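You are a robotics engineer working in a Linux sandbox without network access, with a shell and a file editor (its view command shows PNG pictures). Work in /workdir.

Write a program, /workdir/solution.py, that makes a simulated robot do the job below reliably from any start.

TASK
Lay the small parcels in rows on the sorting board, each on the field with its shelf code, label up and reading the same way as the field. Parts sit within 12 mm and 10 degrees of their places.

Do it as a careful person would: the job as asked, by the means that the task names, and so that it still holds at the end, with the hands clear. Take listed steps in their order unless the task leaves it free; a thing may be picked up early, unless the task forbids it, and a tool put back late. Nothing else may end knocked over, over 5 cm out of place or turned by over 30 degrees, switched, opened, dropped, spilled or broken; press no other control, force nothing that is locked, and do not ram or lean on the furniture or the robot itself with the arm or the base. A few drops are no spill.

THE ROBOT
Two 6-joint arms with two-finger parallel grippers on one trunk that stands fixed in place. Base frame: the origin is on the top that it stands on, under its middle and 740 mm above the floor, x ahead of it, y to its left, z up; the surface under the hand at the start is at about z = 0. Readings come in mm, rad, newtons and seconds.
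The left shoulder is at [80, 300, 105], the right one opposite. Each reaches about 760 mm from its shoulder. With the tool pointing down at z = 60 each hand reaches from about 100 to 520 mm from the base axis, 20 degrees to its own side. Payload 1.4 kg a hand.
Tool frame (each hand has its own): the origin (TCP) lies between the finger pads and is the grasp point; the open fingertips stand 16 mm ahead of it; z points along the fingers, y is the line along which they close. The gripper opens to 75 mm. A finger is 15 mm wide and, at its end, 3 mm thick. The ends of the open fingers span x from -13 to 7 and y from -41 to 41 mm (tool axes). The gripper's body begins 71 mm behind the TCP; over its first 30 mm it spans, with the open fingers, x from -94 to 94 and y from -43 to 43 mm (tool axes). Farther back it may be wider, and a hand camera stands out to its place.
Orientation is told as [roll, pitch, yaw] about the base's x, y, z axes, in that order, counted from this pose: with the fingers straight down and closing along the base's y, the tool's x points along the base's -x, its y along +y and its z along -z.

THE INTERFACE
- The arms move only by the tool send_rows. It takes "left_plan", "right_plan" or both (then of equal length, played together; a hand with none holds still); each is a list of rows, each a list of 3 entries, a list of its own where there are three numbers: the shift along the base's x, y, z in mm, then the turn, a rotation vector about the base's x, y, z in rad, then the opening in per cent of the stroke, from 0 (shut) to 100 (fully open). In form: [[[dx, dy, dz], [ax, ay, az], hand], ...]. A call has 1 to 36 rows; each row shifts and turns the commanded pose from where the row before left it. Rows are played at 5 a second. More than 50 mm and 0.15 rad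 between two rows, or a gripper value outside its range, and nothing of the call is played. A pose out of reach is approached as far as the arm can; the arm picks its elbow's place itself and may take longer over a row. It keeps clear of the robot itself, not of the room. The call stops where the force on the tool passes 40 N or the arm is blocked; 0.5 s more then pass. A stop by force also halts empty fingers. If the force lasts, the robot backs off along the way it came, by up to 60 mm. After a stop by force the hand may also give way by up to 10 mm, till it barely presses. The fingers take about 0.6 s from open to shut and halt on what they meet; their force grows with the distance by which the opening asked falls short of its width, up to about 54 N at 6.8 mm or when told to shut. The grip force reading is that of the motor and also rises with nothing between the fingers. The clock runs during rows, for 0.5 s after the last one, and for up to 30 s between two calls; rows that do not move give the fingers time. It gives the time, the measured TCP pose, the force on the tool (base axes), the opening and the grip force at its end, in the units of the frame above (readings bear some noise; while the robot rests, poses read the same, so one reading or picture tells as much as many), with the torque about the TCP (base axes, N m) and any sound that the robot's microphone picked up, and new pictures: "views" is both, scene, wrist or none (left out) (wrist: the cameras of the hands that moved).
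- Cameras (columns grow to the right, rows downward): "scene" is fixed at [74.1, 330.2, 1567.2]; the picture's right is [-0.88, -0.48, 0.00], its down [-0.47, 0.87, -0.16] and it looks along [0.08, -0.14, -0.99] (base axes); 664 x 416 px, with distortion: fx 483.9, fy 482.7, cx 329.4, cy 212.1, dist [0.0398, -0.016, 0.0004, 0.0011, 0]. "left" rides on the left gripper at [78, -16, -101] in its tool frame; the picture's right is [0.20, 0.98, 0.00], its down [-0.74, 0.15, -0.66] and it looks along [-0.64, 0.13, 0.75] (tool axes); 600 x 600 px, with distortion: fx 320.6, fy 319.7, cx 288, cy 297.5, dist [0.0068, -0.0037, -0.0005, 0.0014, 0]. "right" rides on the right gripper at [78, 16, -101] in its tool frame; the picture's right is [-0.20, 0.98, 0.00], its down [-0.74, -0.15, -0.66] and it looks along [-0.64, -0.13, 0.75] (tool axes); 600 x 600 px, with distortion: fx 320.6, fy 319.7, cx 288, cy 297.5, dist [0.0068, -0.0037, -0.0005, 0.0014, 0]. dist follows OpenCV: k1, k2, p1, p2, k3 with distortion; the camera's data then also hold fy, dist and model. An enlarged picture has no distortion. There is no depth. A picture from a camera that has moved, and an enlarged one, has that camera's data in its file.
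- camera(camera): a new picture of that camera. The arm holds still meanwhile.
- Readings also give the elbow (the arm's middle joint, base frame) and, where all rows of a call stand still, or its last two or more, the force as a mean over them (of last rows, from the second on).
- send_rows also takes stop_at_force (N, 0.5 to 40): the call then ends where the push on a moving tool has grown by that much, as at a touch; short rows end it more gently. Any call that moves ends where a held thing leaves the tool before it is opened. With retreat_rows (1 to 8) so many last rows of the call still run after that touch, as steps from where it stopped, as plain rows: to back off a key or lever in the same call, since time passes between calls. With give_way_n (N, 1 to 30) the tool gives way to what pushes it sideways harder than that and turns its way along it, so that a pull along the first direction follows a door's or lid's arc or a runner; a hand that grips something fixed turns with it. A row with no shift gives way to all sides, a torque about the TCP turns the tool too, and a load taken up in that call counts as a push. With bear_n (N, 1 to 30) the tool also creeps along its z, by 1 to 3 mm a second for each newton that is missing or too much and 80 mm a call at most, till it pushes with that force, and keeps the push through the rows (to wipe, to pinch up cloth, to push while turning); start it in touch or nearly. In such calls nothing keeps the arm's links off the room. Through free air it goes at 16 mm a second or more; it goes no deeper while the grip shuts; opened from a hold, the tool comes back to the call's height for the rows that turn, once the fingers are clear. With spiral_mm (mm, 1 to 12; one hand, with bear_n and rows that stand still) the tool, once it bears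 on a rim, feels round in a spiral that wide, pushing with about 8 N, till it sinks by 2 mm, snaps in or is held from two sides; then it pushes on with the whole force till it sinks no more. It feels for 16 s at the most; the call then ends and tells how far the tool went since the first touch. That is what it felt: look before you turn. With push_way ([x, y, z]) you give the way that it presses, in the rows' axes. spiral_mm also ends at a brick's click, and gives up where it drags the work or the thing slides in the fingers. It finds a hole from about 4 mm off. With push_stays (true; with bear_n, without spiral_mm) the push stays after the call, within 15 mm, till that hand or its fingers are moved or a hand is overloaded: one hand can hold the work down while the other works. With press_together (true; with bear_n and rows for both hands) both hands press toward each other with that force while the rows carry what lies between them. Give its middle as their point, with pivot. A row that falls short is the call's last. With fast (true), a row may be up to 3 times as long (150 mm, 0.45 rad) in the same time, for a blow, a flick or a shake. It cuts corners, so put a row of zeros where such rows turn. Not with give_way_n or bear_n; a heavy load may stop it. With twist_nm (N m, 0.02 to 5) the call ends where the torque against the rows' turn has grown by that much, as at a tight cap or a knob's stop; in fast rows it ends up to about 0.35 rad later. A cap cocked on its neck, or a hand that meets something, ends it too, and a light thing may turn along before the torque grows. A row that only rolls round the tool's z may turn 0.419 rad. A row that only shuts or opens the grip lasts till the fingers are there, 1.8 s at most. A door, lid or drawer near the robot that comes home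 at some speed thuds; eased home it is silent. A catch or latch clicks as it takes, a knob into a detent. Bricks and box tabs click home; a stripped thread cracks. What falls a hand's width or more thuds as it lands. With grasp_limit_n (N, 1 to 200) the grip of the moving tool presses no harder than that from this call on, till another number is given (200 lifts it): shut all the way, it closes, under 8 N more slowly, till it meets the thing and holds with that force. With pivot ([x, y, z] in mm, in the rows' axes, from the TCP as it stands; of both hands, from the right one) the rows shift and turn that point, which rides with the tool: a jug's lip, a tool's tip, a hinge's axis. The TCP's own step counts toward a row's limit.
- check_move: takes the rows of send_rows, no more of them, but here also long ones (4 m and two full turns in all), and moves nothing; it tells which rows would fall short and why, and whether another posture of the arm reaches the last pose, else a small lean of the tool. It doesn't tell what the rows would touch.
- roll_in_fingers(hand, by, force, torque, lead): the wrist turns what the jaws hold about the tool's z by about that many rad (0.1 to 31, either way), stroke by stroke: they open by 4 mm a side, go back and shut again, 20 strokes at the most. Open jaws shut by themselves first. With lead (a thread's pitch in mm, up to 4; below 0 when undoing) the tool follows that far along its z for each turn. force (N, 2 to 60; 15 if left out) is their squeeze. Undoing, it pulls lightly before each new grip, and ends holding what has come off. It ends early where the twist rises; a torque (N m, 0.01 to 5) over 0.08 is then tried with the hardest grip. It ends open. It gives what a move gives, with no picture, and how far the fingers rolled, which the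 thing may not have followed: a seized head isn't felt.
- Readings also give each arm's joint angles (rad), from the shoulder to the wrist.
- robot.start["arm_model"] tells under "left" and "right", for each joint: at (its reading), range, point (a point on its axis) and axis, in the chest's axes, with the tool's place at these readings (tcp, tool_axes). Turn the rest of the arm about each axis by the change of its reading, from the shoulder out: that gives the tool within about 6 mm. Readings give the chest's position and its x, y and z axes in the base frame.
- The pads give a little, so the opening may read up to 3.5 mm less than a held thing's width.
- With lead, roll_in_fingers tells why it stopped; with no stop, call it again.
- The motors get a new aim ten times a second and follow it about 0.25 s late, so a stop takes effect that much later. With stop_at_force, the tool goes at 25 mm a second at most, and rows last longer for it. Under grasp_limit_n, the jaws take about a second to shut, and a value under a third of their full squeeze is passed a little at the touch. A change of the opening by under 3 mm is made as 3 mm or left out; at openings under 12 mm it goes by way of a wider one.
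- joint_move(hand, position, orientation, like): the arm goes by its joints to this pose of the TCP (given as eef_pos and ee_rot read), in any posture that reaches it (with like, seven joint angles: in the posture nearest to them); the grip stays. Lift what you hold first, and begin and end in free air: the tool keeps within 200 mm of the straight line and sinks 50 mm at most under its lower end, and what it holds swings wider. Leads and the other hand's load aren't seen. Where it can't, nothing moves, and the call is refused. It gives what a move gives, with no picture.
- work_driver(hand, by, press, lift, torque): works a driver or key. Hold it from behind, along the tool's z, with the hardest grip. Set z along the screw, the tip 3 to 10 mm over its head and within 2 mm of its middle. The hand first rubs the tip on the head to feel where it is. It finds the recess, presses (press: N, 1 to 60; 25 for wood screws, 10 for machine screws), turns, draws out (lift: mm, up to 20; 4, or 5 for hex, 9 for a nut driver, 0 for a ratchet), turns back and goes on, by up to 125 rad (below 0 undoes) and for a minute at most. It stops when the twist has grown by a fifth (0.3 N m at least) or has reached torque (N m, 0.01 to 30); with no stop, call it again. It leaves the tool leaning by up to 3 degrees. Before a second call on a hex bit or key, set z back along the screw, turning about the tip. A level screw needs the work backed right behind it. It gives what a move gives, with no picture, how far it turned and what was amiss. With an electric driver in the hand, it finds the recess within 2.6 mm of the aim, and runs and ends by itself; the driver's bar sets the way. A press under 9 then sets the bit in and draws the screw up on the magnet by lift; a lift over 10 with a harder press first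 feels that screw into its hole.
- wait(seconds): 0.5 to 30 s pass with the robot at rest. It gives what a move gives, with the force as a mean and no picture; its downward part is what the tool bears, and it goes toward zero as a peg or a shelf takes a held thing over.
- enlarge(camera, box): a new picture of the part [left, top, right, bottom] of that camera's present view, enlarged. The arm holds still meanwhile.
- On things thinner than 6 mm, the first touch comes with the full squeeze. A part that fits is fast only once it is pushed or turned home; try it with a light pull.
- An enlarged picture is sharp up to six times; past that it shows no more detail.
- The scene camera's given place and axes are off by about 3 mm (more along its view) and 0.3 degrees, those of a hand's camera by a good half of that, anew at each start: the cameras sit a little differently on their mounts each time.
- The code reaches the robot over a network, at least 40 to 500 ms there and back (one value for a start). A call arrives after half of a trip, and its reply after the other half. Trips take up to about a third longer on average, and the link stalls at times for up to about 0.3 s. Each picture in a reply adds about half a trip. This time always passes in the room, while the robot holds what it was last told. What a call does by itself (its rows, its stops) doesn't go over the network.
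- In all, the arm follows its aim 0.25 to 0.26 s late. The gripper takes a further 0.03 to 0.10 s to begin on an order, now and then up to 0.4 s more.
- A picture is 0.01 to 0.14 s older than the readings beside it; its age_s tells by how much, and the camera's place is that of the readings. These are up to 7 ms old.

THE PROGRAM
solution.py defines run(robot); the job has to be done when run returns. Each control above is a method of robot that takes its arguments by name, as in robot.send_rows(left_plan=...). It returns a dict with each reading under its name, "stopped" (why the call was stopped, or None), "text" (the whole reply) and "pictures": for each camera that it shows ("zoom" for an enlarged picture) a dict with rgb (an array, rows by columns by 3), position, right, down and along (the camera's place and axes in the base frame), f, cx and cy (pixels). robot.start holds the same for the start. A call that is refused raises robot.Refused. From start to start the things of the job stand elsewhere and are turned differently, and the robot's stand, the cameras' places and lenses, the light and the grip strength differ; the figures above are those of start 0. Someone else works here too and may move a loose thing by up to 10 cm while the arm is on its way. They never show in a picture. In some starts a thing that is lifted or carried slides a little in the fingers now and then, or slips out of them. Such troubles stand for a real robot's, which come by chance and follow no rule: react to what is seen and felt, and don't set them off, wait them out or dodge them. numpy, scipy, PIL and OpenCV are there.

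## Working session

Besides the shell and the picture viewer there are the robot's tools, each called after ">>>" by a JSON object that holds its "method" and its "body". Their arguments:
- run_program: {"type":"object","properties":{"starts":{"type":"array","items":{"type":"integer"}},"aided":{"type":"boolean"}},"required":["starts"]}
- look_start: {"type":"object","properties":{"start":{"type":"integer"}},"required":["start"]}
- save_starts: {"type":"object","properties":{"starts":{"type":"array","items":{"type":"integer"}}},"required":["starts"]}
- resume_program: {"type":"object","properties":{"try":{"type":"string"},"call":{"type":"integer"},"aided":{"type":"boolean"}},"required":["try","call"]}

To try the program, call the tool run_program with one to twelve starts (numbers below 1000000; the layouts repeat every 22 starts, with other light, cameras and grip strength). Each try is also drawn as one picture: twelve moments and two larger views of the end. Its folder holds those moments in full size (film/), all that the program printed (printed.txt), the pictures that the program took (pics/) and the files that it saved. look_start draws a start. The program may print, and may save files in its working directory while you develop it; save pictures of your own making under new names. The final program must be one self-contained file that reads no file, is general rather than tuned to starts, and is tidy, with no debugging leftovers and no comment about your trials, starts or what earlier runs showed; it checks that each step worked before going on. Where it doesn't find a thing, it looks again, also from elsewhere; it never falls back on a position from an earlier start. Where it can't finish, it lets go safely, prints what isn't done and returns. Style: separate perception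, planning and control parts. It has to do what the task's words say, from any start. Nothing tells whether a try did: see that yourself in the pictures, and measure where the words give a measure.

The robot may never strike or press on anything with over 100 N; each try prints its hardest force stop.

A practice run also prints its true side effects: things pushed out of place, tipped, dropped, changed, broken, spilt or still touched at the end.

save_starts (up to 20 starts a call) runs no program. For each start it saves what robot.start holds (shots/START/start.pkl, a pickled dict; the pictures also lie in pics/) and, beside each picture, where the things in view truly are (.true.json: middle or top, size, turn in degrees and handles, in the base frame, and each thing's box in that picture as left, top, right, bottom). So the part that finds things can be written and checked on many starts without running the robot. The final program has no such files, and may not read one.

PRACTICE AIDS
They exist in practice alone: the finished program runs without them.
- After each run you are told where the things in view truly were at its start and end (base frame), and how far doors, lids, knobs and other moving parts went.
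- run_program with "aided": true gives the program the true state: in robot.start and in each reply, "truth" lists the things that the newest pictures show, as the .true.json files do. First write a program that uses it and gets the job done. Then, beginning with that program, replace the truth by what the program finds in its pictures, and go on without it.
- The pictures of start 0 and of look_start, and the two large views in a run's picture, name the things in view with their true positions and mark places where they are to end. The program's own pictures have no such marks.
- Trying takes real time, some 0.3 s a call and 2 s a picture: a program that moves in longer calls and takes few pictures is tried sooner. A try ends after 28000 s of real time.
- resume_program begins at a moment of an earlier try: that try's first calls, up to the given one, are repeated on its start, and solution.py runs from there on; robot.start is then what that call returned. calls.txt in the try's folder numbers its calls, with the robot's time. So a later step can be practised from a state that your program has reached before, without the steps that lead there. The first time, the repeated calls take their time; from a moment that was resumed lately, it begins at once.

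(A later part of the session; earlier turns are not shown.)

```bash
cd /workdir; cat src/00_geometry.py src/05_robot.py src/10_views.py src/20_table.py
```

```text
"""Sorts small parcels onto the coded fields of a board, label up and reading like the field.

Parts: geometry, perception (pictures to places), planning (places to moves), control (moves to
rows) and the job that ties them together. Lengths are in mm, angles in rad, poses 4 x 4 matrices.
The frame of anything printed has x to the reader's right, y up the page and z out of the print.
"""
import itertools
from dataclasses import dataclass, field, replace
from functools import cached_property

import cv2
import numpy as np
from scipy.optimize import linear_sum_assignment, minimize
from scipy.spatial.transform import Rotation

# ======================================================================================
# Geometry
# ======================================================================================

SIDES = ("left", "right")
DOWN = np.diag([-1.0, 1.0, -1.0, 1.0])


def shift(x=0.0, y=0.0, z=0.0):
    pose = np.eye(4)
    pose[:3, 3] = x, y, z
    return pose


def turn(axis, angle):
    """The pose, or the poses, turned about an axis."""
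    i, j = {"x": (1, 2), "y": (2, 0), "z": (0, 1)}[axis]
    pose = np.zeros(np.shape(angle) + (4, 4)) + np.eye(4)
    pose[..., i, i] = pose[..., j, j] = np.cos(angle)
    pose[..., j, i] = np.sin(angle)
    pose[..., i, j] = -pose[..., j, i]
    return pose


def level(x, y, z, yaw):
    return shift(x, y, z) @ turn("z", yaw)


def inverse(pose):
    out = np.eye(4)
    out[:3, :3] = pose[:3, :3].T
    out[:3, 3] = -pose[:3, :3].T @ pose[:3, 3]
    return out


def apply(pose, points):
    return np.asarray(points) @ pose[:3, :3].T + pose[:3, 3]


def apply_each(poses, points):
    return points @ poses[:, :3, :3].transpose(0, 2, 1) + poses[:, None, :3, 3]


def from_step(step):
    """Pose of a six-vector: a shift followed by a rotation vector."""
    pose = shift(*step[:3])
    pose[:3, :3] = Rotation.from_rotvec(step[3:]).as_matrix()
    return pose


def to_step(pose):
    return np.r_[pose[:3, 3], Rotation.from_matrix(pose[:3, :3]).as_rotvec()]


def difference(start, goal):
    """Shift and rotation vector, both in base axes, that lead from one pose to another."""
    rotation = Rotation.from_matrix(goal[:3, :3] @ start[:3, :3].T).as_rotvec()
    return np.r_[goal[:3, 3] - start[:3, 3], rotation]


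def moved(pose, step):
    out = pose.copy()
    out[:3, 3] += step[:3]
    out[:3, :3] = Rotation.from_rotvec(step[3:]).as_matrix() @ pose[:3, :3]
    return out


def gap(a, b):
    """Distance and angle between two poses."""
    step = difference(a, b)
    return np.linalg.norm(step[:3]), np.linalg.norm(step[3:])


def yaw_of(pose):
    return np.arctan2(pose[1, 0] - pose[0, 1], pose[0, 0] + pose[1, 1])


def tilt_of(pose):
    return np.arccos(np.clip(pose[2, 2], -1, 1))


def wrap(angle, period=2 * np.pi):
    return (angle + period / 2) % period - period / 2


CORNERS = np.array(list(itertools.product((-0.5, 0.5), (-0.5, 0.5), (-1.0, 0.0))))
EDGES = [(a, b) for a, b in itertools.combinations(range(8), 2) if a ^ b in (1, 2, 4)]


@dataclass(eq=False)
class Box:
    """A cuboid, given by the pose of the middle of its top and its size along that pose's axes."""
    pose: np.ndarray
    size: np.ndarray

    def corners(self, margin=0.0):
        return apply(self.pose @ shift(z=margin), CORNERS * (self.size + 2 * margin))

    def distance(self, points):
        """Signed distance of points from the surface."""
        local = apply(inverse(self.pose), points)
        local[..., 2] += self.size[2] / 2
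        excess = np.abs(local) - self.size / 2
        return np.linalg.norm(np.maximum(excess, 0), axis=-1) + np.minimum(excess.max(-1), 0)


# ======================================================================================
# Geometry: the robot
# ======================================================================================

UPPER_ARM, FOREARM, WRIST_LINK, SHOULDER_OFFSET, ELBOW_BEND = 264.1, 252.2, 73.9, 20.0, 0.2399
WRIST_TO_TOOL = shift(44.0, 0.0, 166.4)
MOUNTS = {"left": np.array([60.0, 300.0, 105.0]), "right": np.array([60.0, -300.0, 105.0])}
MIRROR = {"left": 1.0, "right": -1.0}
# Joints: swing, shoulder, elbow, wrist pitch, wrist lean and tool roll.
# Near full stretch the arm tracks badly, so plans keep the elbow bent, and rows keep it a little bent.
JOINT_LOW = np.array([-2.58, -1.53, ELBOW_BEND + 0.45, -1.535, -1.535, -2.059])
JOINT_HIGH = np.array([2.58, 2.05, 3.05, 1.535, 1.535, 2.059])
LEAST_FOLD = 0.33
STROKE, TIP = 75.0, 16.0
# A finger's sections: the distance from its end, its span along the tool's x and its thickness.
FINGER = np.array([(0, -13, 7, 3), (15, -25, 7, 5), (30, -37, 8, 8), (45, -49, 8, 12), (62, -62, 8, 25), (82, -78, 8, 27)], float)
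TRUNK = [Box(level(0, 0, 40, 0), np.array([112.0, 112.0, 40.0])), Box(level(0, 0, 700, 0), np.array([70.0, 70.0, 700.0]))]
FOOTINGS = [Box(level(*mount[:2], height, 0), np.array([*size, height])) for mount in MOUNTS.values()
            for size, height in (((76.0, 204.0), 22.0), ((80.0, 80.0), 150.0))]
# Balls, in the left tool's frame, that the robot keeps clear of the arm's own foot and upper arm.
HAND_BALLS = np.array([(84, -19, -119, 21), (71, -18, -107, 21)] + [(x, sign * y, z, radius) for sign in (1, -1) for x, y, z, radius in (
    (3, 40, -2, 14), (-27, 27, -32, 34), (-2, 52, -60, 21), (-50, 37, -67, 37), (-86, 68, -64, 11))], float)


def link_frames(side, joints):
    """Poses of shoulder, elbow, wrist, hand and tool."""
    swing, shoulder, elbow, pitch, lean, roll = joints.T
    frames = [shift(*MOUNTS[side]) @ turn("z", swing) @ shift(x=SHOULDER_OFFSET) @ turn("y", shoulder)]
    frames.append(frames[-1] @ shift(z=UPPER_ARM) @ turn("y", elbow - ELBOW_BEND))
    frames.append(frames[-1] @ shift(z=FOREARM) @ turn("y", pitch + ELBOW_BEND))
    frames.append(frames[-1] @ shift(z=WRIST_LINK) @ turn("y", -np.pi) @ turn("x", lean) @ turn("z", roll) @ DOWN)
    return frames + [frames[-1] @ WRIST_TO_TOOL]


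def forward(side, joints):
    return link_frames(side, joints)[-1]


def joints_for(side, poses, least_fold=0.0):
    """Joint angles for one or many tool poses; where the arm is too short, it is stretched out."""
    hand = poses @ inverse(WRIST_TO_TOOL) @ DOWN
    x, y, z = np.moveaxis(hand[..., :3, 3] - MOUNTS[side], -1, 0)
    swing = np.arctan2(y, x)
    cos, sin = np.cos(swing)[..., None], np.sin(swing)[..., None]
    outward, across = cos * hand[..., 0, :3] + sin * hand[..., 1, :3], cos * hand[..., 1, :3] - sin * hand[..., 0, :3]
    pitch = np.pi + np.arctan2(outward[..., 2], hand[..., 2, 2])
    r, z = np.hypot(x, y) - SHOULDER_OFFSET - WRIST_LINK * np.sin(pitch), z - WRIST_LINK * np.cos(pitch)
    fold = (r * r + z * z - UPPER_ARM ** 2 - FOREARM ** 2) / (2 * UPPER_ARM * FOREARM)
    fold = np.arccos(np.clip(fold, -1, np.cos(least_fold)))
    shoulder = np.arctan2(r, z) - np.arctan2(FOREARM * np.sin(fold), UPPER_ARM + FOREARM * np.cos(fold))
    elbow = fold + ELBOW_BEND
    return np.stack([swing, shoulder, elbow, pitch - shoulder - elbow, -np.arcsin(np.clip(across[..., 2], -1, 1)),
                     np.arctan2(across[..., 0], across[..., 1])], -1)


def joint_room(side, joints):
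    """How far each posture is from the joints' limits and from where the robot holds the hand off itself."""
    room, folded = np.minimum(joints - JOINT_LOW, JOINT_HIGH - joints).min(-1), joints[:, 2] > 1.95
    if folded.any():
        shoulder, *_, tool = link_frames(side, joints[folded])
        balls = apply_each(tool, HAND_BALLS[:, :3] * (1, MIRROR[side], 1))
        foot = Box(level(*MOUNTS[side][:2], 52, 0), np.array([28.0, 166.0, 200.0])).distance(balls) - 20
        balls = (balls - shoulder[:, None, :3, 3]) @ shoulder[:, :3, :3]
        balls[..., 2] -= np.clip(balls[..., 2], 0, UPPER_ARM)
        clear = (np.minimum(foot, np.linalg.norm(balls, axis=-1) - 41) - HAND_BALLS[:, 3]).min(1)
        room[folded] = np.minimum(room[folded], (clear - 4) / 150)
    return room


def attainable(side, pose):
    """The pose, or one near it that the joints allow."""
    joints = joints_for(side, pose, LEAST_FOLD)
    return forward(side, np.clip(joints, JOINT_LOW * (1, 1, 0, 1, 1, 1), JOINT_HIGH))


def finger_points(opening):
    """Points on each finger, in the tool's frame."""
    finger = np.array([(x, opening / 2 + y, TIP - back) for back, low, high, thickness in FINGER
                       for x in np.linspace(low, high, 2 + int((high - low) // 22)) for y in (0.0, thickness)])
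    return finger, finger * (1, -1, 1)


def hand_points(side, opening):
    """Points on fingers, body and camera, in the tool's frame."""
    body = list(itertools.product(np.linspace(-94, 6, 5), np.linspace(-43, 43, 4), (-71, -110, -160)))
    camera = np.array(list(itertools.product((-20, 20), repeat=3))) + (78, -16 * MIRROR[side], -104)
    return np.vstack([*finger_points(opening), body, camera, [(45, -10 * MIRROR[side], -100)]])


def arm_boxes(side, joints):
    """Boxes that enclose an arm."""
    shoulder, elbow, wrist, _, tool = link_frames(side, joints)
    links = ((shoulder, UPPER_ARM), (elbow, FOREARM), (wrist, WRIST_LINK))
    return [Box(frame @ shift(z=length + 42), np.array([100.0, 96.0, length + 84])) for frame, length in links] + [
        Box(tool @ shift(z=TIP), np.array([200.0, 130.0, 200.0]))]


class Calibration:
    """Learns from located pictures where an arm's tool truly is for a pose that its motors read."""

    # Likely sizes of the errors: the base's pose, each joint's zero, three sags and the tool's place.
    SPREAD = np.array([6.0, 6.0, 3.0, 0.006, 0.006, 0.008] + [0.035] * 6 + [0.02] * 3 + [1.5] * 3)
    NOISE = np.array([1.2, 1.2, 1.2, 0.007, 0.007, 0.007])

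    def __init__(self, side):
        self.side, self.samples = side, []
        self.errors, self.rest = np.zeros(len(self.SPREAD)), np.zeros(6)

    @staticmethod
    def _offsets(joints, errors):
        """What the joints are off by: a fixed part, and the sag under the weight that each one bears."""
        levers = np.sin(np.cumsum(joints[..., 1:4], -1) - (0, ELBOW_BEND, 0)) * (0.9, 0.85, 0.5)
        offsets = np.broadcast_to(errors[6:12], joints.shape).copy()
        offsets[..., 1:4] += errors[12:15] * np.cumsum(levers[..., ::-1], -1)[..., ::-1]
        return offsets

    def _model(self, joints, errors):
        return from_step(errors[:6]) @ forward(self.side, joints + self._offsets(joints, errors)) @ shift(*errors[15:])

    def learn(self, read, true):
        joints = joints_for(self.side, read)
        self.samples = self.samples[-19:] + [(joints, true)]

        def misses(errors):
            return np.concatenate([difference(self._model(q, errors), pose) / self.NOISE for q, pose in self.samples])

        miss = misses(self.errors)
        slopes = np.transpose([(miss - misses(self.errors + 0.1 * step)) / 0.1 for step in np.diag(self.SPREAD)])
        scaled, trust = np.zeros(len(self.SPREAD)), np.ones(len(miss))
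        for _ in range(4):
            weighted = slopes.T * trust
            scaled = np.linalg.solve(weighted @ slopes + np.eye(len(scaled)), weighted @ miss - self.errors / self.SPREAD)
            trust = 1 / (1 + ((miss - slopes @ scaled) / 3) ** 2)
        self.errors = self.errors + scaled * self.SPREAD
        self.rest = difference(self._model(joints, self.errors), true)

    def true(self, read):
        if not self.samples:
            return read
        nearness = np.exp(-np.sum(np.square(np.divide(gap(read, self.samples[-1][1]), (200.0, 0.8)))))
        return moved(self._model(joints_for(self.side, read), self.errors), nearness * self.rest)

    def joints(self, poses):
        """About what the joints must read for one or many true poses."""
        joints = joints_for(self.side, inverse(from_step(self.errors[:6])) @ poses @ shift(*-self.errors[15:]))
        return joints - self._offsets(joints, self.errors)

    def read(self, true):
        """The pose to ask of the motors for a true pose."""
        read = forward(self.side, self.joints(true))
        return moved(read, difference(self.true(read), true))
# ======================================================================================
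# Perception: views and planar alignment
# ======================================================================================

def blur(image, sigma):
    return cv2.GaussianBlur(image.astype(np.float32), (0, 0), sigma)


def masked_blur(image, weight, sigma):
    weight = weight.astype(np.float32)
    if image.ndim == 3:
        return blur(image * weight[..., None], sigma) / (blur(weight, sigma)[..., None] + 1e-6)
    return blur(image * weight, sigma) / (blur(weight, sigma) + 1e-6)


def disc(radius):
    size = 2 * int(round(radius)) + 1
    return cv2.getStructuringElement(cv2.MORPH_ELLIPSE, (size, size))


def morph(mask, operation, radius):
    return cv2.morphologyEx(mask.astype(np.uint8), operation, disc(radius)) > 0


def log_colour(rgb):
    return np.log(rgb.astype(np.float32) + 6.0)


def fill_hull(image, pixels, value):
    hull = cv2.convexHull(np.clip(pixels, -2e4, 2e4).astype(np.float32))
    cv2.fillConvexPoly(image, np.round(hull).astype(np.int32), value)


@dataclass(eq=False)
class Sheet:
    """A pixel grid laid on a plane, centred on the origin of the plane's frame."""
    pose: np.ndarray
    shape: tuple
    pitch: float

    @classmethod
    def covering(cls, pose, width, height, pitch):
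        return cls(pose, (int(round(height / pitch)), int(round(width / pitch))), pitch)

    def local(self, pixels=None):
        if pixels is None:
            pixels = np.stack(np.meshgrid(np.arange(self.shape[1]), np.arange(self.shape[0])), -1)
        pixels = np.asarray(pixels, np.float32)
        x = (pixels[..., 0] - (self.shape[1] - 1) / 2) * self.pitch
        y = ((self.shape[0] - 1) / 2 - pixels[..., 1]) * self.pitch
        return np.stack([x, y, np.zeros_like(x)], -1)

    def points(self, pixels=None):
        return apply(self.pose, self.local(pixels))

    def pixels(self, points):
        local = apply(inverse(self.pose), points) / self.pitch
        return np.stack([local[..., 0] + (self.shape[1] - 1) / 2,
                         (self.shape[0] - 1) / 2 - local[..., 1]], -1)

    def sample(self, image, points):
        where = self.pixels(points).astype(np.float32)
        return cv2.remap(image, where[..., 0], where[..., 1], cv2.INTER_LINEAR)

    def frame_of(self, rectangle):
        """Pose and size of an OpenCV rotated rectangle, with y along its longer side."""
        centre, size, angle = rectangle
        yaw = -np.radians(angle) + (np.pi / 2 if size[0] > size[1] else 0.0)
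        return self.pose @ level(*self.local(centre), yaw), np.sort(size) * self.pitch


class View:
    """A picture without lens distortion, with its camera's pose and a mask of the usable pixels."""

    def __init__(self, rgb, pose, matrix, usable=None):
        self.rgb, self.pose, self.matrix = rgb, pose, matrix
        self.usable = np.ones(rgb.shape[:2], np.uint8) if usable is None else usable
< truncated lines 350-443 >
...view.eye
    focal, (cx, cy) = overview.eye[2] / sheet.pitch, sheet.pixels(overview.eye)
    return View(rgb, pose, np.array([[focal, 0, cx], [0, focal, cy], [0, 0, 1]]), sharp)


def tile_boxes(view, points, pitch):
    """Boxes to enlarge so that the points are seen at about this many mm a pixel."""
    height, width = view.rgb.shape[:2]
    pixels = view.project(points)
    pixels = pixels[np.all((pixels >= 0) & (pixels < (width, height)), 1)]
    size = np.array([width, height]) / np.clip(view.eye[2] / view.matrix[0, 0] / pitch, 1.0, 6.0)
    boxes = []

    def spans(values, length):
        count = int(np.ptp(values) // (length - 6)) + 1
        edges = np.linspace(values.min(), values.max(), count + 1)
        return zip(edges[:-1], edges[1:])

    for top, bottom in spans(pixels[:, 1], size[1]) if len(pixels) else ():
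        band = pixels[(pixels[:, 1] >= top - 3) & (pixels[:, 1] <= bottom + 3), 0]
        for left, right in spans(band, size[0]) if len(band) else ():
            corner = np.clip((np.array([left + right, top + bottom]) - size) / 2, 0, (width, height) - size)
            boxes.append([float(v) for v in (*corner, *(corner + size))])
    return boxes


def contrast(image, mask, sigma):
    """Detail of about the given scale, freed from shading and exposure."""
    detail = masked_blur(image, mask, sigma) - masked_blur(image, mask, 3.5 * sigma)
    return detail / np.sqrt(masked_blur(detail * detail, mask, 5 * sigma) + 0.02 ** 2) * mask


@dataclass(eq=False)
class Fit:
    """Where a pattern was found, how much of it agreed, the area in view and the doubt left in the pose."""
    pose: np.ndarray
    agreement: float = 0.0
    area: float = 0.0
    doubt: np.ndarray = None


@dataclass(eq=False)
class Pattern:
    """Log brightness of a nearly flat surface on a grid centred on its own frame."""
    shade: np.ndarray
    mask: np.ndarray
    pitch: float
    relief: object = 0.0

    @cached_property
    def points(self):
        points = Sheet(None, self.shade.shape, self.pitch).local()
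        points[..., 2] = self.relief
        return points

    @property
    def area(self):
        return self.mask.sum() * self.pitch ** 2

    def search(self, view, usable, pose, reach):
        """The pose, shifted in its plane by up to the reach, at which the view is most like the pattern."""
        margin = int(reach / self.pitch)
        sheet = Sheet(pose, tuple(n + 2 * margin for n in self.shade.shape), self.pitch)
        seen, mask = view.sample(sheet.points(), view.shade, usable)
        mask &= view.coarseness(pose, sheet.local()) < 3 * self.pitch
        likeness = cv2.matchTemplate(contrast(seen, mask, 3), contrast(self.shade, self.mask, 3), cv2.TM_CCORR)
        row, column = np.unravel_index(likeness.argmax(), likeness.shape)
        return pose @ shift((column - margin) * self.pitch, (margin - row) * self.pitch) if likeness.any() else pose

    def fit(self, view, usable, pose, spread, scales):
        """Moves the pose, whose six parts are known to the given spread, until the view shows the pattern there."""
        prior, stiffness = pose, np.diag(1.0 / np.square(spread))
        sharp = self.mask & (view.coarseness(pose, self.points) < 2.2 * self.pitch)
        for sigma in scales:
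            for _ in range(6):
                seen, mask = view.sample(apply(pose, self.points), view.shade, usable)
                mask &= sharp
                if mask.sum() < 400:
                    return Fit(prior)
                information, pull, agreement = self._equations(
                    contrast(self.shade, mask, sigma), contrast(seen, mask, sigma), mask, sigma,
                    apply(inverse(pose), view.eye))
                step = np.linalg.solve(information + stiffness, pull + stiffness @ to_step(inverse(pose) @ prior))
                pose = pose @ from_step(step)
                if np.abs(step * [1, 1, 1, 100, 100, 100]).max() < 0.06 * sigma * self.pitch:
                    break
        doubt = np.sqrt(np.diag(np.linalg.inv(information + stiffness)))
        return Fit(pose, agreement, mask.sum() * self.pitch ** 2, doubt)

    def _equations(self, model, seen, mask, sigma, eye):
        window = 4 * sigma
        energy = blur(model * model + seen * seen, window) / 2 + 0.02
        likeness = blur(model * seen, window) / energy
        inner = morph(mask, cv2.MORPH_ERODE, max(1.0, sigma))
        strength = (model * model)[inner]
        agreement = float((strength * np.clip(likeness[inner], 0, 1)).sum() / (strength.sum() + 1e-6))
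        rows, columns = np.gradient((model + seen) / 2, self.pitch)
        weight = (np.clip(likeness + 0.15, 0, 1) ** 3 * inner)[::2, ::2]
        used = weight > 0.01
        gx, gy, error, points = (a[::2, ::2][used] for a in (columns, -rows, model - seen, self.points))
        gz = (gx * (points[:, 0] - eye[0]) + gy * (points[:, 1] - eye[1])) / eye[2]
        slope = np.stack([gx, gy, gz], 1)
        jacobian = np.hstack([slope, np.cross(points, slope)])
        weighted = jacobian * (weight[used] / (2.0 * sigma * sigma))[:, None]
        return weighted.T @ jacobian, weighted.T @ error, agreement


# ======================================================================================
# Perception: cloth and board
# ======================================================================================

TABLE_FRAME = level(260.0, 0.0, 0.0, np.pi / 2)
SURVEY_SHEET = Sheet.covering(TABLE_FRAME, 1860, 720, 0.75)
MAP_SHEET = Sheet.covering(TABLE_FRAME, 1860, 720, 1.5)
BOARD_TOP = 5.0
RAIL_SIZE = (14.0, 22.0)


def cloth_mask(colour, pitch):
    """Where the cloth's green checks lie."""
    green = blur(colour[..., 1] - np.maximum(colour[..., 0], colour[..., 2] - 0.1), 2.0 / pitch)
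    return morph(green > 0.45 * np.percentile(green, 88), cv2.MORPH_OPEN, 5 / pitch)


def cloth_points(view):
    """Points spread over where the cloth seems to lie within the arms' reach."""
    sheet = Sheet.covering(shift(x=-10) @ TABLE_FRAME, 1800, 540, 5.0)
    rgb, seen = view.sample(sheet.points())
    mask = morph(cloth_mask(log_colour(rgb), sheet.pitch) & seen, cv2.MORPH_CLOSE, 5)
    mask = morph(mask, cv2.MORPH_OPEN, 4)
    if mask.any():
        mask = mask.astype(np.uint8)
        fill_hull(mask, np.argwhere(mask)[:, ::-1], 1)
    return sheet.points()[morph(mask, cv2.MORPH_DILATE, 5)]


def repeat_pattern(colour, weight):
    """Continues a cloth's repeating pattern over the whole image from the pixels with weight."""
    green = (colour[..., 1] - colour[..., 0])[::2, ::2]
    green = (green - masked_blur(green, weight[::2, ::2], 20)) * weight[::2, ::2]
    spectrum = np.abs(np.fft.fft2(green, (1024, 2048)))
    waves = np.stack(np.meshgrid(np.fft.fftfreq(1024), np.fft.fftfreq(2048), indexing="ij"), -1)
    spectrum[np.linalg.norm(waves, axis=-1) < 0.015] = 0
    grid = np.stack(np.meshgrid(*map(np.arange, colour.shape[:2]), indexing="ij"), -1) / 2.0
    u, v = (grid / grid.max((0, 1)) * 2 - 1).transpose(2, 0, 1)
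    terms = np.stack([np.ones_like(u), u, v, u * u, u * v, v * v], -1).astype(np.float32)
    bins, cell = 48, 0
    for _ in range(2):
        wave = waves[np.unravel_index(spectrum.argmax(), spectrum.shape)]
        spectrum[np.abs(waves @ wave) > 0.5 * np.linalg.norm(waves, axis=-1) * np.linalg.norm(wave)] = 0
        phase = 2 * np.pi * grid @ wave
        for _ in range(3):
            beat = green * np.exp(-1j * phase[::2, ::2])
            beat = (blur(beat.real, 22) + 1j * blur(beat.imag, 22))[::5, ::5].ravel()
            trust = np.abs(beat) ** 3
            mean = np.angle((beat * trust).sum())
            rest = np.angle(beat * np.exp(-1j * mean))
            design = terms[::10, ::10].reshape(-1, 6) * trust[:, None]
            phase = phase + mean + terms @ np.linalg.lstsq(design, rest * trust, rcond=None)[0]
        cell = cell * bins + np.floor(phase / (2 * np.pi) * bins).astype(int) % bins
    trust = weight.astype(np.float32)
    for _ in range(4):
        total = np.bincount(cell.ravel(), trust.ravel(), bins * bins) + 1e-6
        tile = np.stack([np.bincount(cell.ravel(), (colour[..., c] * trust).ravel(), bins * bins) / total
                         for c in range(3)], -1)
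        model = tile[cell].astype(np.float32)
        trust = weight / (1 + (np.linalg.norm(hue(colour) - hue(model), axis=-1) / 0.08) ** 4)
    return model


def hue(colour):
    """Two colour axes that shade doesn't change: greenness, and blueness apart from it."""
    green = colour[..., 1] - colour[..., 0]
    return np.stack([green, 2.0 * (colour[..., 2] - colour[..., 0] - 0.7 * green)], -1)


@dataclass(eq=False)
class Board:
    plate: Box
    rail: Box
    fields: dict

    def floor_at(self, pose):
        """The height of what a thing at this pose lies on."""
        return BOARD_TOP if self.plate.distance(np.r_[pose[:2, 3], BOARD_TOP]) < 0.5 else 0.0


def find_fields(view):
    """Poses and sizes of the outlined, empty fields."""
    sheet = Sheet(shift(z=BOARD_TOP) @ SURVEY_SHEET.pose, SURVEY_SHEET.shape, SURVEY_SHEET.pitch)
    rgb, seen = view.sample(sheet.points().astype(np.float32))
    colour = log_colour(blur(rgb, 0.6))
    line = cv2.morphologyEx(colour[..., 0], cv2.MORPH_BLACKHAT, disc(4)) > 0.11
    pale = ~morph(line, cv2.MORPH_DILATE, 1) & ~cloth_mask(colour, sheet.pitch) & seen
    found = []
    for contour in cv2.findContours(pale.astype(np.uint8), cv2.RETR_LIST, cv2.CHAIN_APPROX_SIMPLE)[0]:
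        rectangle = cv2.minAreaRect(contour)
        pose, size = sheet.frame_of(rectangle)
        if 55 < size[0] < 100 and 100 < size[1] < 150 and cv2.contourArea(contour) > 0.94 * np.prod(rectangle[1]):
            found.append((pose, size + 3.0))
    if found:
        usual = np.median([size for _, size in found], 0)
        found = [(pose, size) for pose, size in found if np.abs(size - usual).max() < 3]
    return found


def find_board(view):
    """The board with the pose of each field under its code, or None unless every field reads."""
    found = find_fields(view)
    if len(found) < 4:
        return None
    centres = np.array([pose[:3, 3] for pose, _ in found])
    size = np.median([size for _, size in found], 0)
    yaw = np.angle(sum(np.exp(2j * yaw_of(pose)) for pose, _ in found)) / 2
    best, best_score = None, 0.0
    for heading in (yaw, yaw + np.pi):
        local = apply(turn("z", -heading), centres)[:, :2]
        index = np.zeros_like(local)
        for axis in range(2):
            apart = np.abs(local[:, None, axis] - local[None, :, axis])
            near = apart[(apart > 0.9 * size[axis]) & (apart < 1.6 * size[axis])]
            if len(near):
                index[:, axis] = np.round((local[:, axis] - local[:, axis].min()) / np.median(near))
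        lattice = np.linalg.lstsq(np.c_[index, np.ones(len(index))], centres, rcond=None)[0]
        heading = np.arctan2(lattice[0, 1], lattice[0, 0])
        columns, rows = index.max(0).astype(int) + 1
        fields, score = {}, 0.0
        for row in range(rows):
            poses = [level(*(np.array([column, row, 1]) @ lattice), heading) for column in range(columns)]
            codes, merit = read_row(view, [pose @ shift(y=-size[1] / 2 - 13) for pose in poses])
            fields.update(zip(codes, poses))
            score += merit
        if len(fields) == rows * columns and score > best_score:
            span = np.linalg.norm(lattice[:2], axis=1) * (columns - 1, rows - 1) + size + (20, 35)
            middle = level(*(np.array([(columns - 1) / 2, (rows - 1) / 2, 1]) @ lattice), heading) @ shift(y=-9)
            rail = middle @ shift(y=span[1] / 2 + RAIL_SIZE[0] / 2 - 2, z=RAIL_SIZE[1] - BOARD_TOP)
            best = Board(Box(middle, np.r_[span, BOARD_TOP]), Box(rail, np.r_[span[0], RAIL_SIZE]), fields)
            best_score = score
    return best


class Ground:
    """How the bare table and the empty board look from above; the hand cameras are located on it."""

    def __init__(self, view, board, hidden):
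        self.board, sheet = board, MAP_SHEET
        points = sheet.points().astype(np.float32)
        on_board = board.plate.distance(points) < 0.5
        points[on_board, 2] = BOARD_TOP
        rgb, seen = view.sample(points, blur(view.rgb, 0.8), view.without(hidden + [board.rail], 6))
        colour = log_colour(rgb)
        cloth = morph(cloth_mask(colour, sheet.pitch), cv2.MORPH_CLOSE, 14) & seen & ~on_board
        model = repeat_pattern(colour, cloth)
        green, checks = (contrast(hue(c)[..., 0], seen & ~on_board, 4) for c in (colour, model))
        alike = (blur(green * checks, 10) > 0.5) & cloth
        self.table = self._extent(morph(alike, cv2.MORPH_OPEN, 8) | on_board, hue(colour)[..., 0] - hue(model)[..., 0])
        bare = seen & ~on_board & (np.linalg.norm(hue(colour) - hue(model), axis=-1) < 0.2) & alike
        model += masked_blur(colour - model, bare, 40)
        self.colour = np.where(on_board[..., None], colour, model)
        self.height = points[..., 2].copy()
        self.known = (self.table.distance(sheet.points()) < 0.01) & (seen | ~on_board)
        self.known &= board.rail.distance(sheet.points() + (0, 0, 1)) > 3

    @staticmethod
    def _extent(mask, excess_green):
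        mask = morph(mask, cv2.MORPH_DILATE, 8) & (np.abs(blur(excess_green, 1)) < 0.15) | mask
        pose, size = MAP_SHEET.frame_of(cv2.minAreaRect(np.argwhere(morph(mask, cv2.MORPH_OPEN, 6))[:, ::-1]))
        return Box(pose, np.r_[size, 40.0])

    def pattern(self, centre, radius=220):
        """The part of the map around a point, and its pose."""
        reach = int(radius / MAP_SHEET.pitch)
        middle = np.clip(MAP_SHEET.pixels(centre)[::-1], 0, np.array(MAP_SHEET.shape) - 1).astype(int)
        rows, columns = (np.arange(max(m - reach, 0), min(m + reach, n)) for m, n in zip(middle, MAP_SHEET.shape))
        window = np.ix_(rows, columns)
        pattern = Pattern(self.colour[window][..., :2].mean(-1), self.known[window], MAP_SHEET.pitch, self.height[window])
        return pattern, MAP_SHEET.pose @ shift(*MAP_SHEET.local((columns.mean(), rows.mean())))

    def locate(self, view, usable, reach):
        """The correction to a hand camera's pose, within a reach, that makes its view agree with the map, or None."""
        ahead = view.pose[:2, 2] / max(np.linalg.norm(view.pose[:2, 2]), 0.5)
        pattern, pose = self.pattern(np.r_[view.eye[:2] + 110 * ahead, 0.0])
        for yaw in (None, 0.0, -0.08, 0.08):
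            start = pose if yaw is None else pattern.search(view, usable, pose @ turn("z", yaw), reach)
            fit = pattern.fit(view, usable, start, (20, 20, 10, 0.08, 0.08, 0.08), (5, 3, 1.5))
            distance, angle = gap(pose, fit.pose)
            if fit.doubt is None:
                break
            if fit.agreement > 0.66 and np.all(fit.doubt < (1, 1, 1.5, 0.015, 0.015, 0.01)) and distance < reach and angle < 0.1 + reach / 400:
                return pose @ inverse(fit.pose)
        return None
```

```bash
cd /workdir; sed -n 72,175p src/10_views.py; cat src/25_reading.py src/30_labels.py
```

```text
class View:
    """A picture without lens distortion, with its camera's pose and a mask of the usable pixels."""

    def __init__(self, rgb, pose, matrix, usable=None):
        self.rgb, self.pose, self.matrix = rgb, pose, matrix
        self.usable = np.ones(rgb.shape[:2], np.uint8) if usable is None else usable

    @classmethod
    def of(cls, picture):
        left, _, right = np.linalg.svd(np.array([picture["right"], picture["down"], picture["along"]]).T)
        pose = shift(*picture["position"])
        pose[:3, :3] = left @ right
        matrix = np.array([[picture["f"], 0, picture["cx"]],
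                           [0, picture.get("fy", picture["f"]), picture["cy"]], [0, 0, 1]], float)
        rgb = np.ascontiguousarray(picture["rgb"])
        usable = np.zeros(rgb.shape[:2], np.uint8)
        usable[2:-2, 2:-2] = 1
        if picture.get("dist") is not None:
            lens = np.array(picture["dist"], float)
            rgb, usable = cv2.undistort(rgb, matrix, lens), cv2.undistort(usable, matrix, lens)
        return cls(rgb, pose, matrix, usable)

    @classmethod
    def from_hand(cls, picture, read, tool, opening):
        """A hand camera's view, moved with the tool from its read pose to a better one, less the gripper."""
        view = cls.of(picture)
        view.pose = tool @ inverse(read) @ view.pose
        view.usable[int(view.project(apply(tool, (10, 0, -66)))[1]):] = 0
        for finger in finger_points(opening):
            fill_hull(view.usable, view.project(apply(tool, finger)), 0)
        view.usable = cv2.erode(view.usable, disc(6))
        return view

    @property
    def eye(self):
        return self.pose[:3, 3]

    @cached_property
    def shade(self):
        return log_colour(blur(self.rgb[..., :2].mean(-1), 0.8))

    def project(self, points):
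        rays = apply(inverse(self.pose), points) @ self.matrix.T
        return rays[..., :2] / np.maximum(rays[..., 2:], 1.0)

    def on_plane(self, pixels, height):
        """The points at that height which show at these pixels."""
        pixels = np.asarray(pixels, float)
        rays = np.concatenate([pixels, np.ones_like(pixels[..., :1])], -1)
        rays = rays @ np.linalg.inv(self.matrix).T @ self.pose[:3, :3].T
        return self.eye + rays * (height - self.eye[2]) / np.minimum(rays[..., 2:], -1e-3)

    def sample(self, points, image=None, usable=None):
        where = np.clip(self.project(points), -10, 2e4).astype(np.float32)
        image = self.rgb if image is None else image
        usable = self.usable if usable is None else usable
        return (cv2.remap(image, where[..., 0], where[..., 1], cv2.INTER_LINEAR, borderMode=cv2.BORDER_REPLICATE),
                cv2.remap(usable, where[..., 0], where[..., 1], cv2.INTER_NEAREST) > 0)

    def coarseness(self, pose, points):
        """Most mm a pixel with which points of a frame's plane, given in that frame, are seen."""
        eye = apply(inverse(pose), self.eye)
        depth = apply(inverse(self.pose) @ pose, points)[..., 2]
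        slant = np.linalg.norm(points - eye, axis=-1) / max(eye[2], 1e-3)
        return np.where(depth > 0, depth * slant / self.matrix[0, 0], np.inf)

    def without(self, boxes, margin):
        """The usable mask, less what these boxes cover."""
        usable = self.usable.copy()
        for box in boxes:
            corners = box.corners(margin)
            depth = apply(inverse(self.pose), corners)[:, 2] - 20
            cuts = [(corners[b] * depth[a] - corners[a] * depth[b]) / (depth[a] - depth[b])
                    for a, b in EDGES if depth[a] * depth[b] < 0]
            if depth.max() > 0:
                fill_hull(usable, self.project(np.vstack([corners[depth > 0], *cuts])), 0)
        return usable


def overhead_view(overview, tiles, sheet):
    """Joins enlarged tiles of one camera to a single view straight down whose pixels are the sheet's."""
    points = sheet.points().astype(np.float32)
    coarse, seen = overview.sample(points)
    rgb, sharp = coarse.copy(), np.zeros(sheet.shape, np.uint8)
    for tile in tiles:
        height, width = tile.rgb.shape[:2]
        outline = sheet.pixels(tile.on_plane([[0, 0], [width, 0], [0, height], [width, height]], 0.0))
        low = np.maximum(outline.min(0), 0).astype(int)
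        high = np.minimum(outline.max(0), sheet.shape[::-1]).astype(int)
        if np.any(high - low < 8):
            continue
        window = np.s_[low[1]:high[1], low[0]:high[0]]
        fine, inside = tile.sample(points[window])
        both = inside & seen[window]
        if both.any():
            gain = coarse[window][both].mean(0) / np.maximum(fine[both].mean(0), 1.0)
            rgb[window][inside] = np.clip(fine[inside] * gain, 0, 255)
            sharp[window][inside] = 1
    pose = sheet.pose @ turn("x", np.pi)
    pose[:3, 3] = overview.eye
    focal, (cx, cy) = overview.eye[2] / sheet.pitch, sheet.pixels(overview.eye)
    return View(rgb, pose, np.array([[focal, 0, cx], [0, focal, cy], [0, 0, 1]]), sharp)


# ======================================================================================
# Perception: reading codes
# ======================================================================================

# Pen paths of the characters in a box 10 wide and 20 high, y downward, as written and as printed.
WRITTEN = {
    "0": [(5, 0), (1, 3), (0, 10), (1, 17), (5, 20), (9, 17), (10, 10), (9, 3), (5, 0)],
    "1": [(5, 0), (5, 20)],
    "2": [(0, 4), (2, 1), (5, 0), (8, 2), (9, 6), (5, 13), (0, 20), (10, 20)],
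    "3": [(0, 2), (4, 0), (8, 2), (8, 6), (3, 9), (8, 11), (10, 15), (7, 19), (3, 20), (0, 18)],
    "4": [(10, 13), (0, 13), (7.5, 0), (7.5, 20)],
    "5": [(9, 0), (2, 0), (1, 8.5), (5, 7.5), (9, 10), (10, 15), (7, 19), (3, 20), (0, 18)],
    "6": [(8, 0), (4, 2), (1, 8), (0, 14), (2, 19), (5, 20), (9, 18), (10, 13), (6, 10), (3, 11), (1, 13)],
    "7": [(0, 0), (10, 0), (4, 20)],
    "8": [(5, 0), (1, 2), (1, 6), (5, 9.5), (9, 13), (9, 18), (5, 20), (1, 18), (1, 13), (5, 9.5),
          (9, 6), (9, 2), (5, 0)],
    "9": [(9, 7), (5, 10), (1, 8), (0, 4), (4, 0), (8, 1), (10, 5), (8, 14), (5, 20)],
    "-": [(1, 11), (9, 11)],
}
PRINTED = {
    "0": [(3, 0), (0, 2), (0, 18), (3, 20), (7, 20), (10, 18), (10, 2), (7, 0), (3, 0)],
    "1": [(0, 3), (8, 0), (8, 20), (10, 20), (10, 0)],
    "2": [(0, 5), (0, 2), (3, 0), (7, 0), (10, 2), (10, 6), (1, 16), (0, 20), (10, 20)],
    "3": [(0, 4), (0, 2), (3, 0), (7, 0), (10, 2), (10, 6), (5, 9), (10, 12), (10, 18), (7, 20), (3, 20),
          (0, 18), (0, 15)],
    "4": [(10, 15), (0, 15), (4, 0), (8, 0), (8, 20)],
    "5": [(9, 0), (0, 0), (0, 9), (4, 7), (8, 7), (10, 9), (10, 18), (7, 20), (3, 20), (0, 18), (0, 15)],
    "6": [(10, 3), (7, 0), (3, 0), (0, 2), (0, 18), (3, 20), (7, 20), (10, 18), (10, 11), (7, 9), (0, 9.5)],
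    "7": [(0, 0), (10, 0), (10, 3), (4, 13), (3, 20)],
    "8": [(3, 0), (0, 2), (0, 6), (5, 9), (10, 12), (10, 18), (7, 20), (3, 20), (0, 18), (0, 12), (5, 9),
          (10, 6), (10, 2), (7, 0), (3, 0)],
    "9": [(0, 17), (3, 20), (7, 20), (10, 18), (10, 2), (7, 0), (3, 0), (0, 2), (0, 9), (3, 11), (10, 10.5)],
}
READ_PITCH = 0.5
DIRECTIONS = 8


def stroke_maps(ink):
    """For each direction, how much every pixel looks like part of a pen stroke running that way."""
    maps = []
    along, across = np.meshgrid(np.arange(-8, 9), np.arange(-8, 9))
    for angle in np.arange(DIRECTIONS) * np.pi / DIRECTIONS:
        u = along * np.cos(angle) + across * np.sin(angle)
        v = across * np.cos(angle) - along * np.sin(angle)
        core = np.exp(-u * u / 12.0 - v * v / 2.0)
        flank = np.exp(-u * u / 12.0 - (np.abs(v) - 4) ** 2 / 2.0)
        maps.append(cv2.filter2D(ink, -1, (core / core.sum() - flank / flank.sum()).astype(np.float32)))
    maps = np.array(maps)
    maps = np.where(maps > 0.7 * maps.max(0), maps, 0)
    return np.array([cv2.dilate(np.minimum(m / 0.45, 1.0), disc(1)) for m in maps]) - 0.5


def glyph_scores(maps, character, height):
    """The best fit of a character of this height for each place of its middle."""
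    pad = int(height)
    padded = np.pad(maps, ((0, 0), (pad, pad), (pad, pad)), constant_values=-0.5)
    rows, columns = maps.shape[1:]
    best = np.full((rows, columns), -1e3, np.float32)
    widths = (0.45,) if character in "1-" else (0.36, 0.45, 0.55)
    for width, slant in itertools.product(widths, (-0.06, 0.04, 0.14)):
        path = (np.array(WRITTEN[character], float) - (5, 10)) * (width * height / 10, height / 20)
        path[:, 0] -= slant * path[:, 1]
        total = np.zeros((rows, columns), np.float32)
        for start, end in zip(path[:-1], path[1:]):
            length = np.linalg.norm(end - start)
            count = int(np.ceil(length / 4))
            direction = int(round(np.arctan2(*(end - start)[::-1]) / np.pi * DIRECTIONS)) % DIRECTIONS
            for part in (np.arange(count) + 0.5) / count:
                x, y = np.round(start + part * (end - start)).astype(int) + pad
                total += padded[direction, y:y + rows, x:x + columns] * np.float32(length / count)
        best = np.maximum(best, total)
    return best * READ_PITCH


def code_scores(ink, codes, heights):
    """For each code, how many mm of pen stroke it explains when written across the image."""
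    maps = stroke_maps(ink)
    scores = dict.fromkeys(codes, -1e3)
    for height in np.array(heights) / READ_PITCH:
        slack = np.ones((2 * int(0.08 * height) + 1, 1), np.uint8)
        glyphs = {c: cv2.dilate(glyph_scores(maps, c, height), slack) for c in set("".join(codes))}
        for code in codes:
            total = glyphs[code[0]]
            for before, character in zip(code, code[1:]):
                room = sum(0.1 if c == "1" else 0.2 for c in (before, character)) * height
                reach = np.full_like(total, -1e3)
                for step in range(int(room), min(int(room + 0.45 * height), total.shape[1])):
                    reach[:, step:] = np.maximum(reach[:, step:], total[:, :-step])
                total = reach + glyphs[character]
            scores[code] = max(scores[code], float(total.max()))
    return scores


def ink_of(rgb, reach):
    """Darkness from 0 to 1 against the paper found within so many pixels."""
    grey = rgb.astype(np.float32).mean(-1)
    paper = blur(cv2.dilate(blur(grey, 1.5), disc(reach)), reach / 2)
    dark = 1 - grey / np.maximum(paper, 1.0)
    return np.clip(dark / max(np.percentile(dark, 98), 0.3), 0, 1).astype(np.float32)


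def read_label(rgb, codes):
    """Scores of the codes for the handwriting on a label taken as upright."""
    return code_scores(ink_of(rgb, 9)[:int(0.55 * len(rgb))], codes, (14.5, 16.5, 18.5, 21.0))


def printed_digits(view, pose):
    """For each tall character printed at this place, from left to right, its likeness to the ten digits."""
    sheet = Sheet.covering(pose, 46, 23, 0.25)
    ink = ink_of(view.sample(sheet.points())[0], 24)
    stats = cv2.connectedComponentsWithStats(morph(ink > 0.55, cv2.MORPH_ERODE, 3).astype(np.uint8))[2]
    forms = []
    for path in PRINTED.values():
        form = np.zeros((100, 50), np.uint8)
        cv2.polylines(form, [np.round(np.array(path) * (3, 4.2) + (10, 8)).astype(np.int32)], False, 1, 17)
        forms.append(blur(form, 2).ravel())
    digits = []
    for x, y, width, height, _ in sorted(stats[1:].tolist()):
        if height * sheet.pitch > 12:
            crop = ink[max(y - 3, 0):y + height + 3, max(x - 3, 0):x + width + 3]
            digits.append(np.corrcoef(cv2.resize(crop, (50, 100)).ravel(), forms)[0, 1:])
    return digits


def read_row(view, poses):
    """The codes of a row of fields, which share a shelf number, and how well they read."""
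    strips = [printed_digits(view, pose) for pose in poses]
    if len({len(strip) for strip in strips}) > 1 or len(strips[0]) < 2 or len(strips) > 10:
        return [], 0.0
    strips = np.nan_to_num(np.array(strips))
    shelf = strips[:, :-1].mean(0)
    index, places = linear_sum_assignment(-strips[:, -1])
    codes = ["".join(map(str, shelf.argmax(1))) + f"-{place}" for place in places]
    return codes, float(shelf.max(1).mean() + strips[index, -1, places].mean())


# ======================================================================================
# Perception: labels
# ======================================================================================

LABEL_SHARE = 0.8


def paperness(rgb):
    """Log brightness that is high only for white."""
    return log_colour(rgb.min(-1))


def paper_edge(view, frame, length, paper):
    """Offset, slope and clearness of the paper's edge that runs roughly along the frame's x."""
    sheet = Sheet.covering(frame @ shift(y=-3), length, 18, 0.25)
    rgb, seen = view.sample(sheet.points())
    if seen.mean() < 0.8:
        return 0.0, 0.0, 0.0
    off = cv2.GaussianBlur(log_colour(rgb), (0, 0), 3, sigmaY=1.0) - paper(sheet.points())
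    white = np.exp(-(np.abs(off).max(-1) + np.ptp(off, axis=-1)) ** 2 / 0.4 ** 2)
    columns, rows = np.arange(0, sheet.shape[1], 3), np.arange(sheet.shape[0])
    slopes = np.linspace(-0.06, 0.06, 25)
    where = np.round(rows[:, None] - slopes[:, None, None] * (columns - columns.mean())).astype(int)
    profiles = white[np.clip(where, 0, rows[-1]), columns].mean(-1)
    rises = blur(np.gradient(profiles, axis=1), 1.0) / sheet.pitch
    best = rises.max(1).argmax()
    outermost = np.argmax(profiles[best] > 0.78 * profiles[best].max())
    first = max(outermost - 6, 0)
    row = first + rises[best, first:outermost + 3].argmax()
    return sheet.local((0, row))[1] - 3, slopes[best], rises[best, row]


def paper_colour(view, pose, size):
    """A function that gives the colour which a label's blank paper has at points, shadows included."""
    def terms(points):
        x, y = np.moveaxis(np.clip(apply(inverse(pose), points)[..., :2] / size, -0.6, 0.6), -1, 0)
        return np.stack([np.ones_like(x), x, y, y * y], -1)

    points = Sheet.covering(pose, *(size - 4), 1.0).points()
    colour = log_colour(view.sample(points)[0])
    blank = cv2.morphologyEx(colour.mean(-1), cv2.MORPH_BLACKHAT, disc(6)) < 0.08
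    design, colour, trust = terms(points[blank]), colour[blank], np.ones((blank.sum(), 1))
    for _ in range(4):
        weights = np.linalg.lstsq(design * trust, colour * trust, rcond=None)[0]
        trust = 1 / (1 + (np.abs(colour - design @ weights).max(1, keepdims=True) / 0.05) ** 2)
    return lambda where: terms(where) @ weights


def sharpen_label(view, pose, size):
    """Fits a rough label rectangle to the paper's edges. Returns its pose, size and weakest edge."""
    paper = paper_colour(view, pose, size)
    for _ in range(2):
        halves, lengths = np.tile(size[::-1], 2) / 2, np.tile(size, 2) - 4
        offsets, slopes, strengths = np.transpose([
            paper_edge(view, pose @ turn("z", k * np.pi / 2) @ shift(y=halves[k]), lengths[k], paper) for k in range(4)])
        top, left, bottom, right = halves + offsets
        pose = pose @ level((right - left) / 2, (top - bottom) / 2, 0, np.average(slopes, weights=lengths ** 2))
        size = np.maximum([left + right, top + bottom], 12.0)
    return pose, size, strengths.min()


def bright_rectangles(sheet, image, seen):
    """Label-sized shapes that stand out at some threshold: how well each fills its rectangle, and that rectangle."""
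    closed = cv2.morphologyEx(image * seen, cv2.MORPH_CLOSE, disc(1))
    for threshold in np.arange(*np.percentile(image[seen], (40, 99.9)), 0.035):
        bright = morph(closed > threshold, cv2.MORPH_OPEN, 1).astype(np.uint8)
        for contour in cv2.findContours(bright, cv2.RETR_CCOMP, cv2.CHAIN_APPROX_SIMPLE)[0]:
            area = cv2.contourArea(contour) * sheet.pitch ** 2
            if 1300 < area < 6500:
                pose, size = sheet.frame_of(cv2.minAreaRect(contour))
                if 28 < size[0] < 58 and 56 < size[1] < 112 and area > 0.75 * size.prod():
                    yield area / size.prod(), pose, size


def find_labels(view, sheet):
    """Poses and sizes of the white, printed rectangles in the sheet's plane; which end is up is open."""
    rgb, seen = view.sample(sheet.points().astype(np.float32))
    if not seen.any():
        return []
    rgb = blur(rgb, 0.6)
    paper, colour = paperness(rgb), log_colour(blur(rgb, 0.7))
    inked = (cv2.morphologyEx(paper, cv2.MORPH_BLACKHAT, disc(3 / sheet.pitch)) > 0.35).astype(np.float32)
    cool = colour[..., 2] - colour[..., 0]
    cool_paper = paper + 2.5 * np.minimum(cool, np.median(cool[seen & (paper >= np.percentile(paper[seen], 99))]) + 0.15)
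    rough = [found for image in (paper, cool_paper) for found in bright_rectangles(sheet, image, seen)]
    labels = []
    for _, pose, size in sorted(rough, key=lambda found: -found[0]):
        if all(gap(pose, other)[0] > 25 for other, _ in labels):
            if 0.035 < sheet.sample(inked, Sheet.covering(pose, *(size - 5), 1.0).points()).mean() < 0.4:
                pose, size, strength = sharpen_label(view, pose, size)
                whole = view.sample(Sheet.covering(pose, *(size + (5, 16)), 1.5).points())[1].all()
                if whole and strength > 0.04 and 1.45 < size[1] / size[0] < 2.6:
                    labels.append((pose, size))
    return labels


def label_scores(view, pose, size, codes):
    """Turns the label's pose upright by what reads best, and gives the scores of the codes."""
    readings = []
    for upright in (pose, pose @ turn("z", np.pi)):
        rgb, _ = view.sample(Sheet.covering(upright, *(size - 1), READ_PITCH).points())
        readings.append((upright, read_label(rgb, codes)))
    return max(readings, key=lambda reading: max(reading[1].values()))


def print_share(view, usable, frame, size):
    """The share of a face that is dark print on white ground, or None if too little of it shows."""
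    rgb, seen = view.sample(Sheet.covering(frame, *size, 0.5).points(), usable=usable)
    if seen.mean() < 0.35:
        return None
    rgb = blur(rgb, 0.8)
    white = np.ptp(log_colour(cv2.morphologyEx(rgb, cv2.MORPH_CLOSE, disc(7))), axis=-1) < 0.45
    return float((white & (cv2.morphologyEx(log_colour(rgb.mean(-1)), cv2.MORPH_BLACKHAT, disc(7)) > 0.3))[seen].mean())
```

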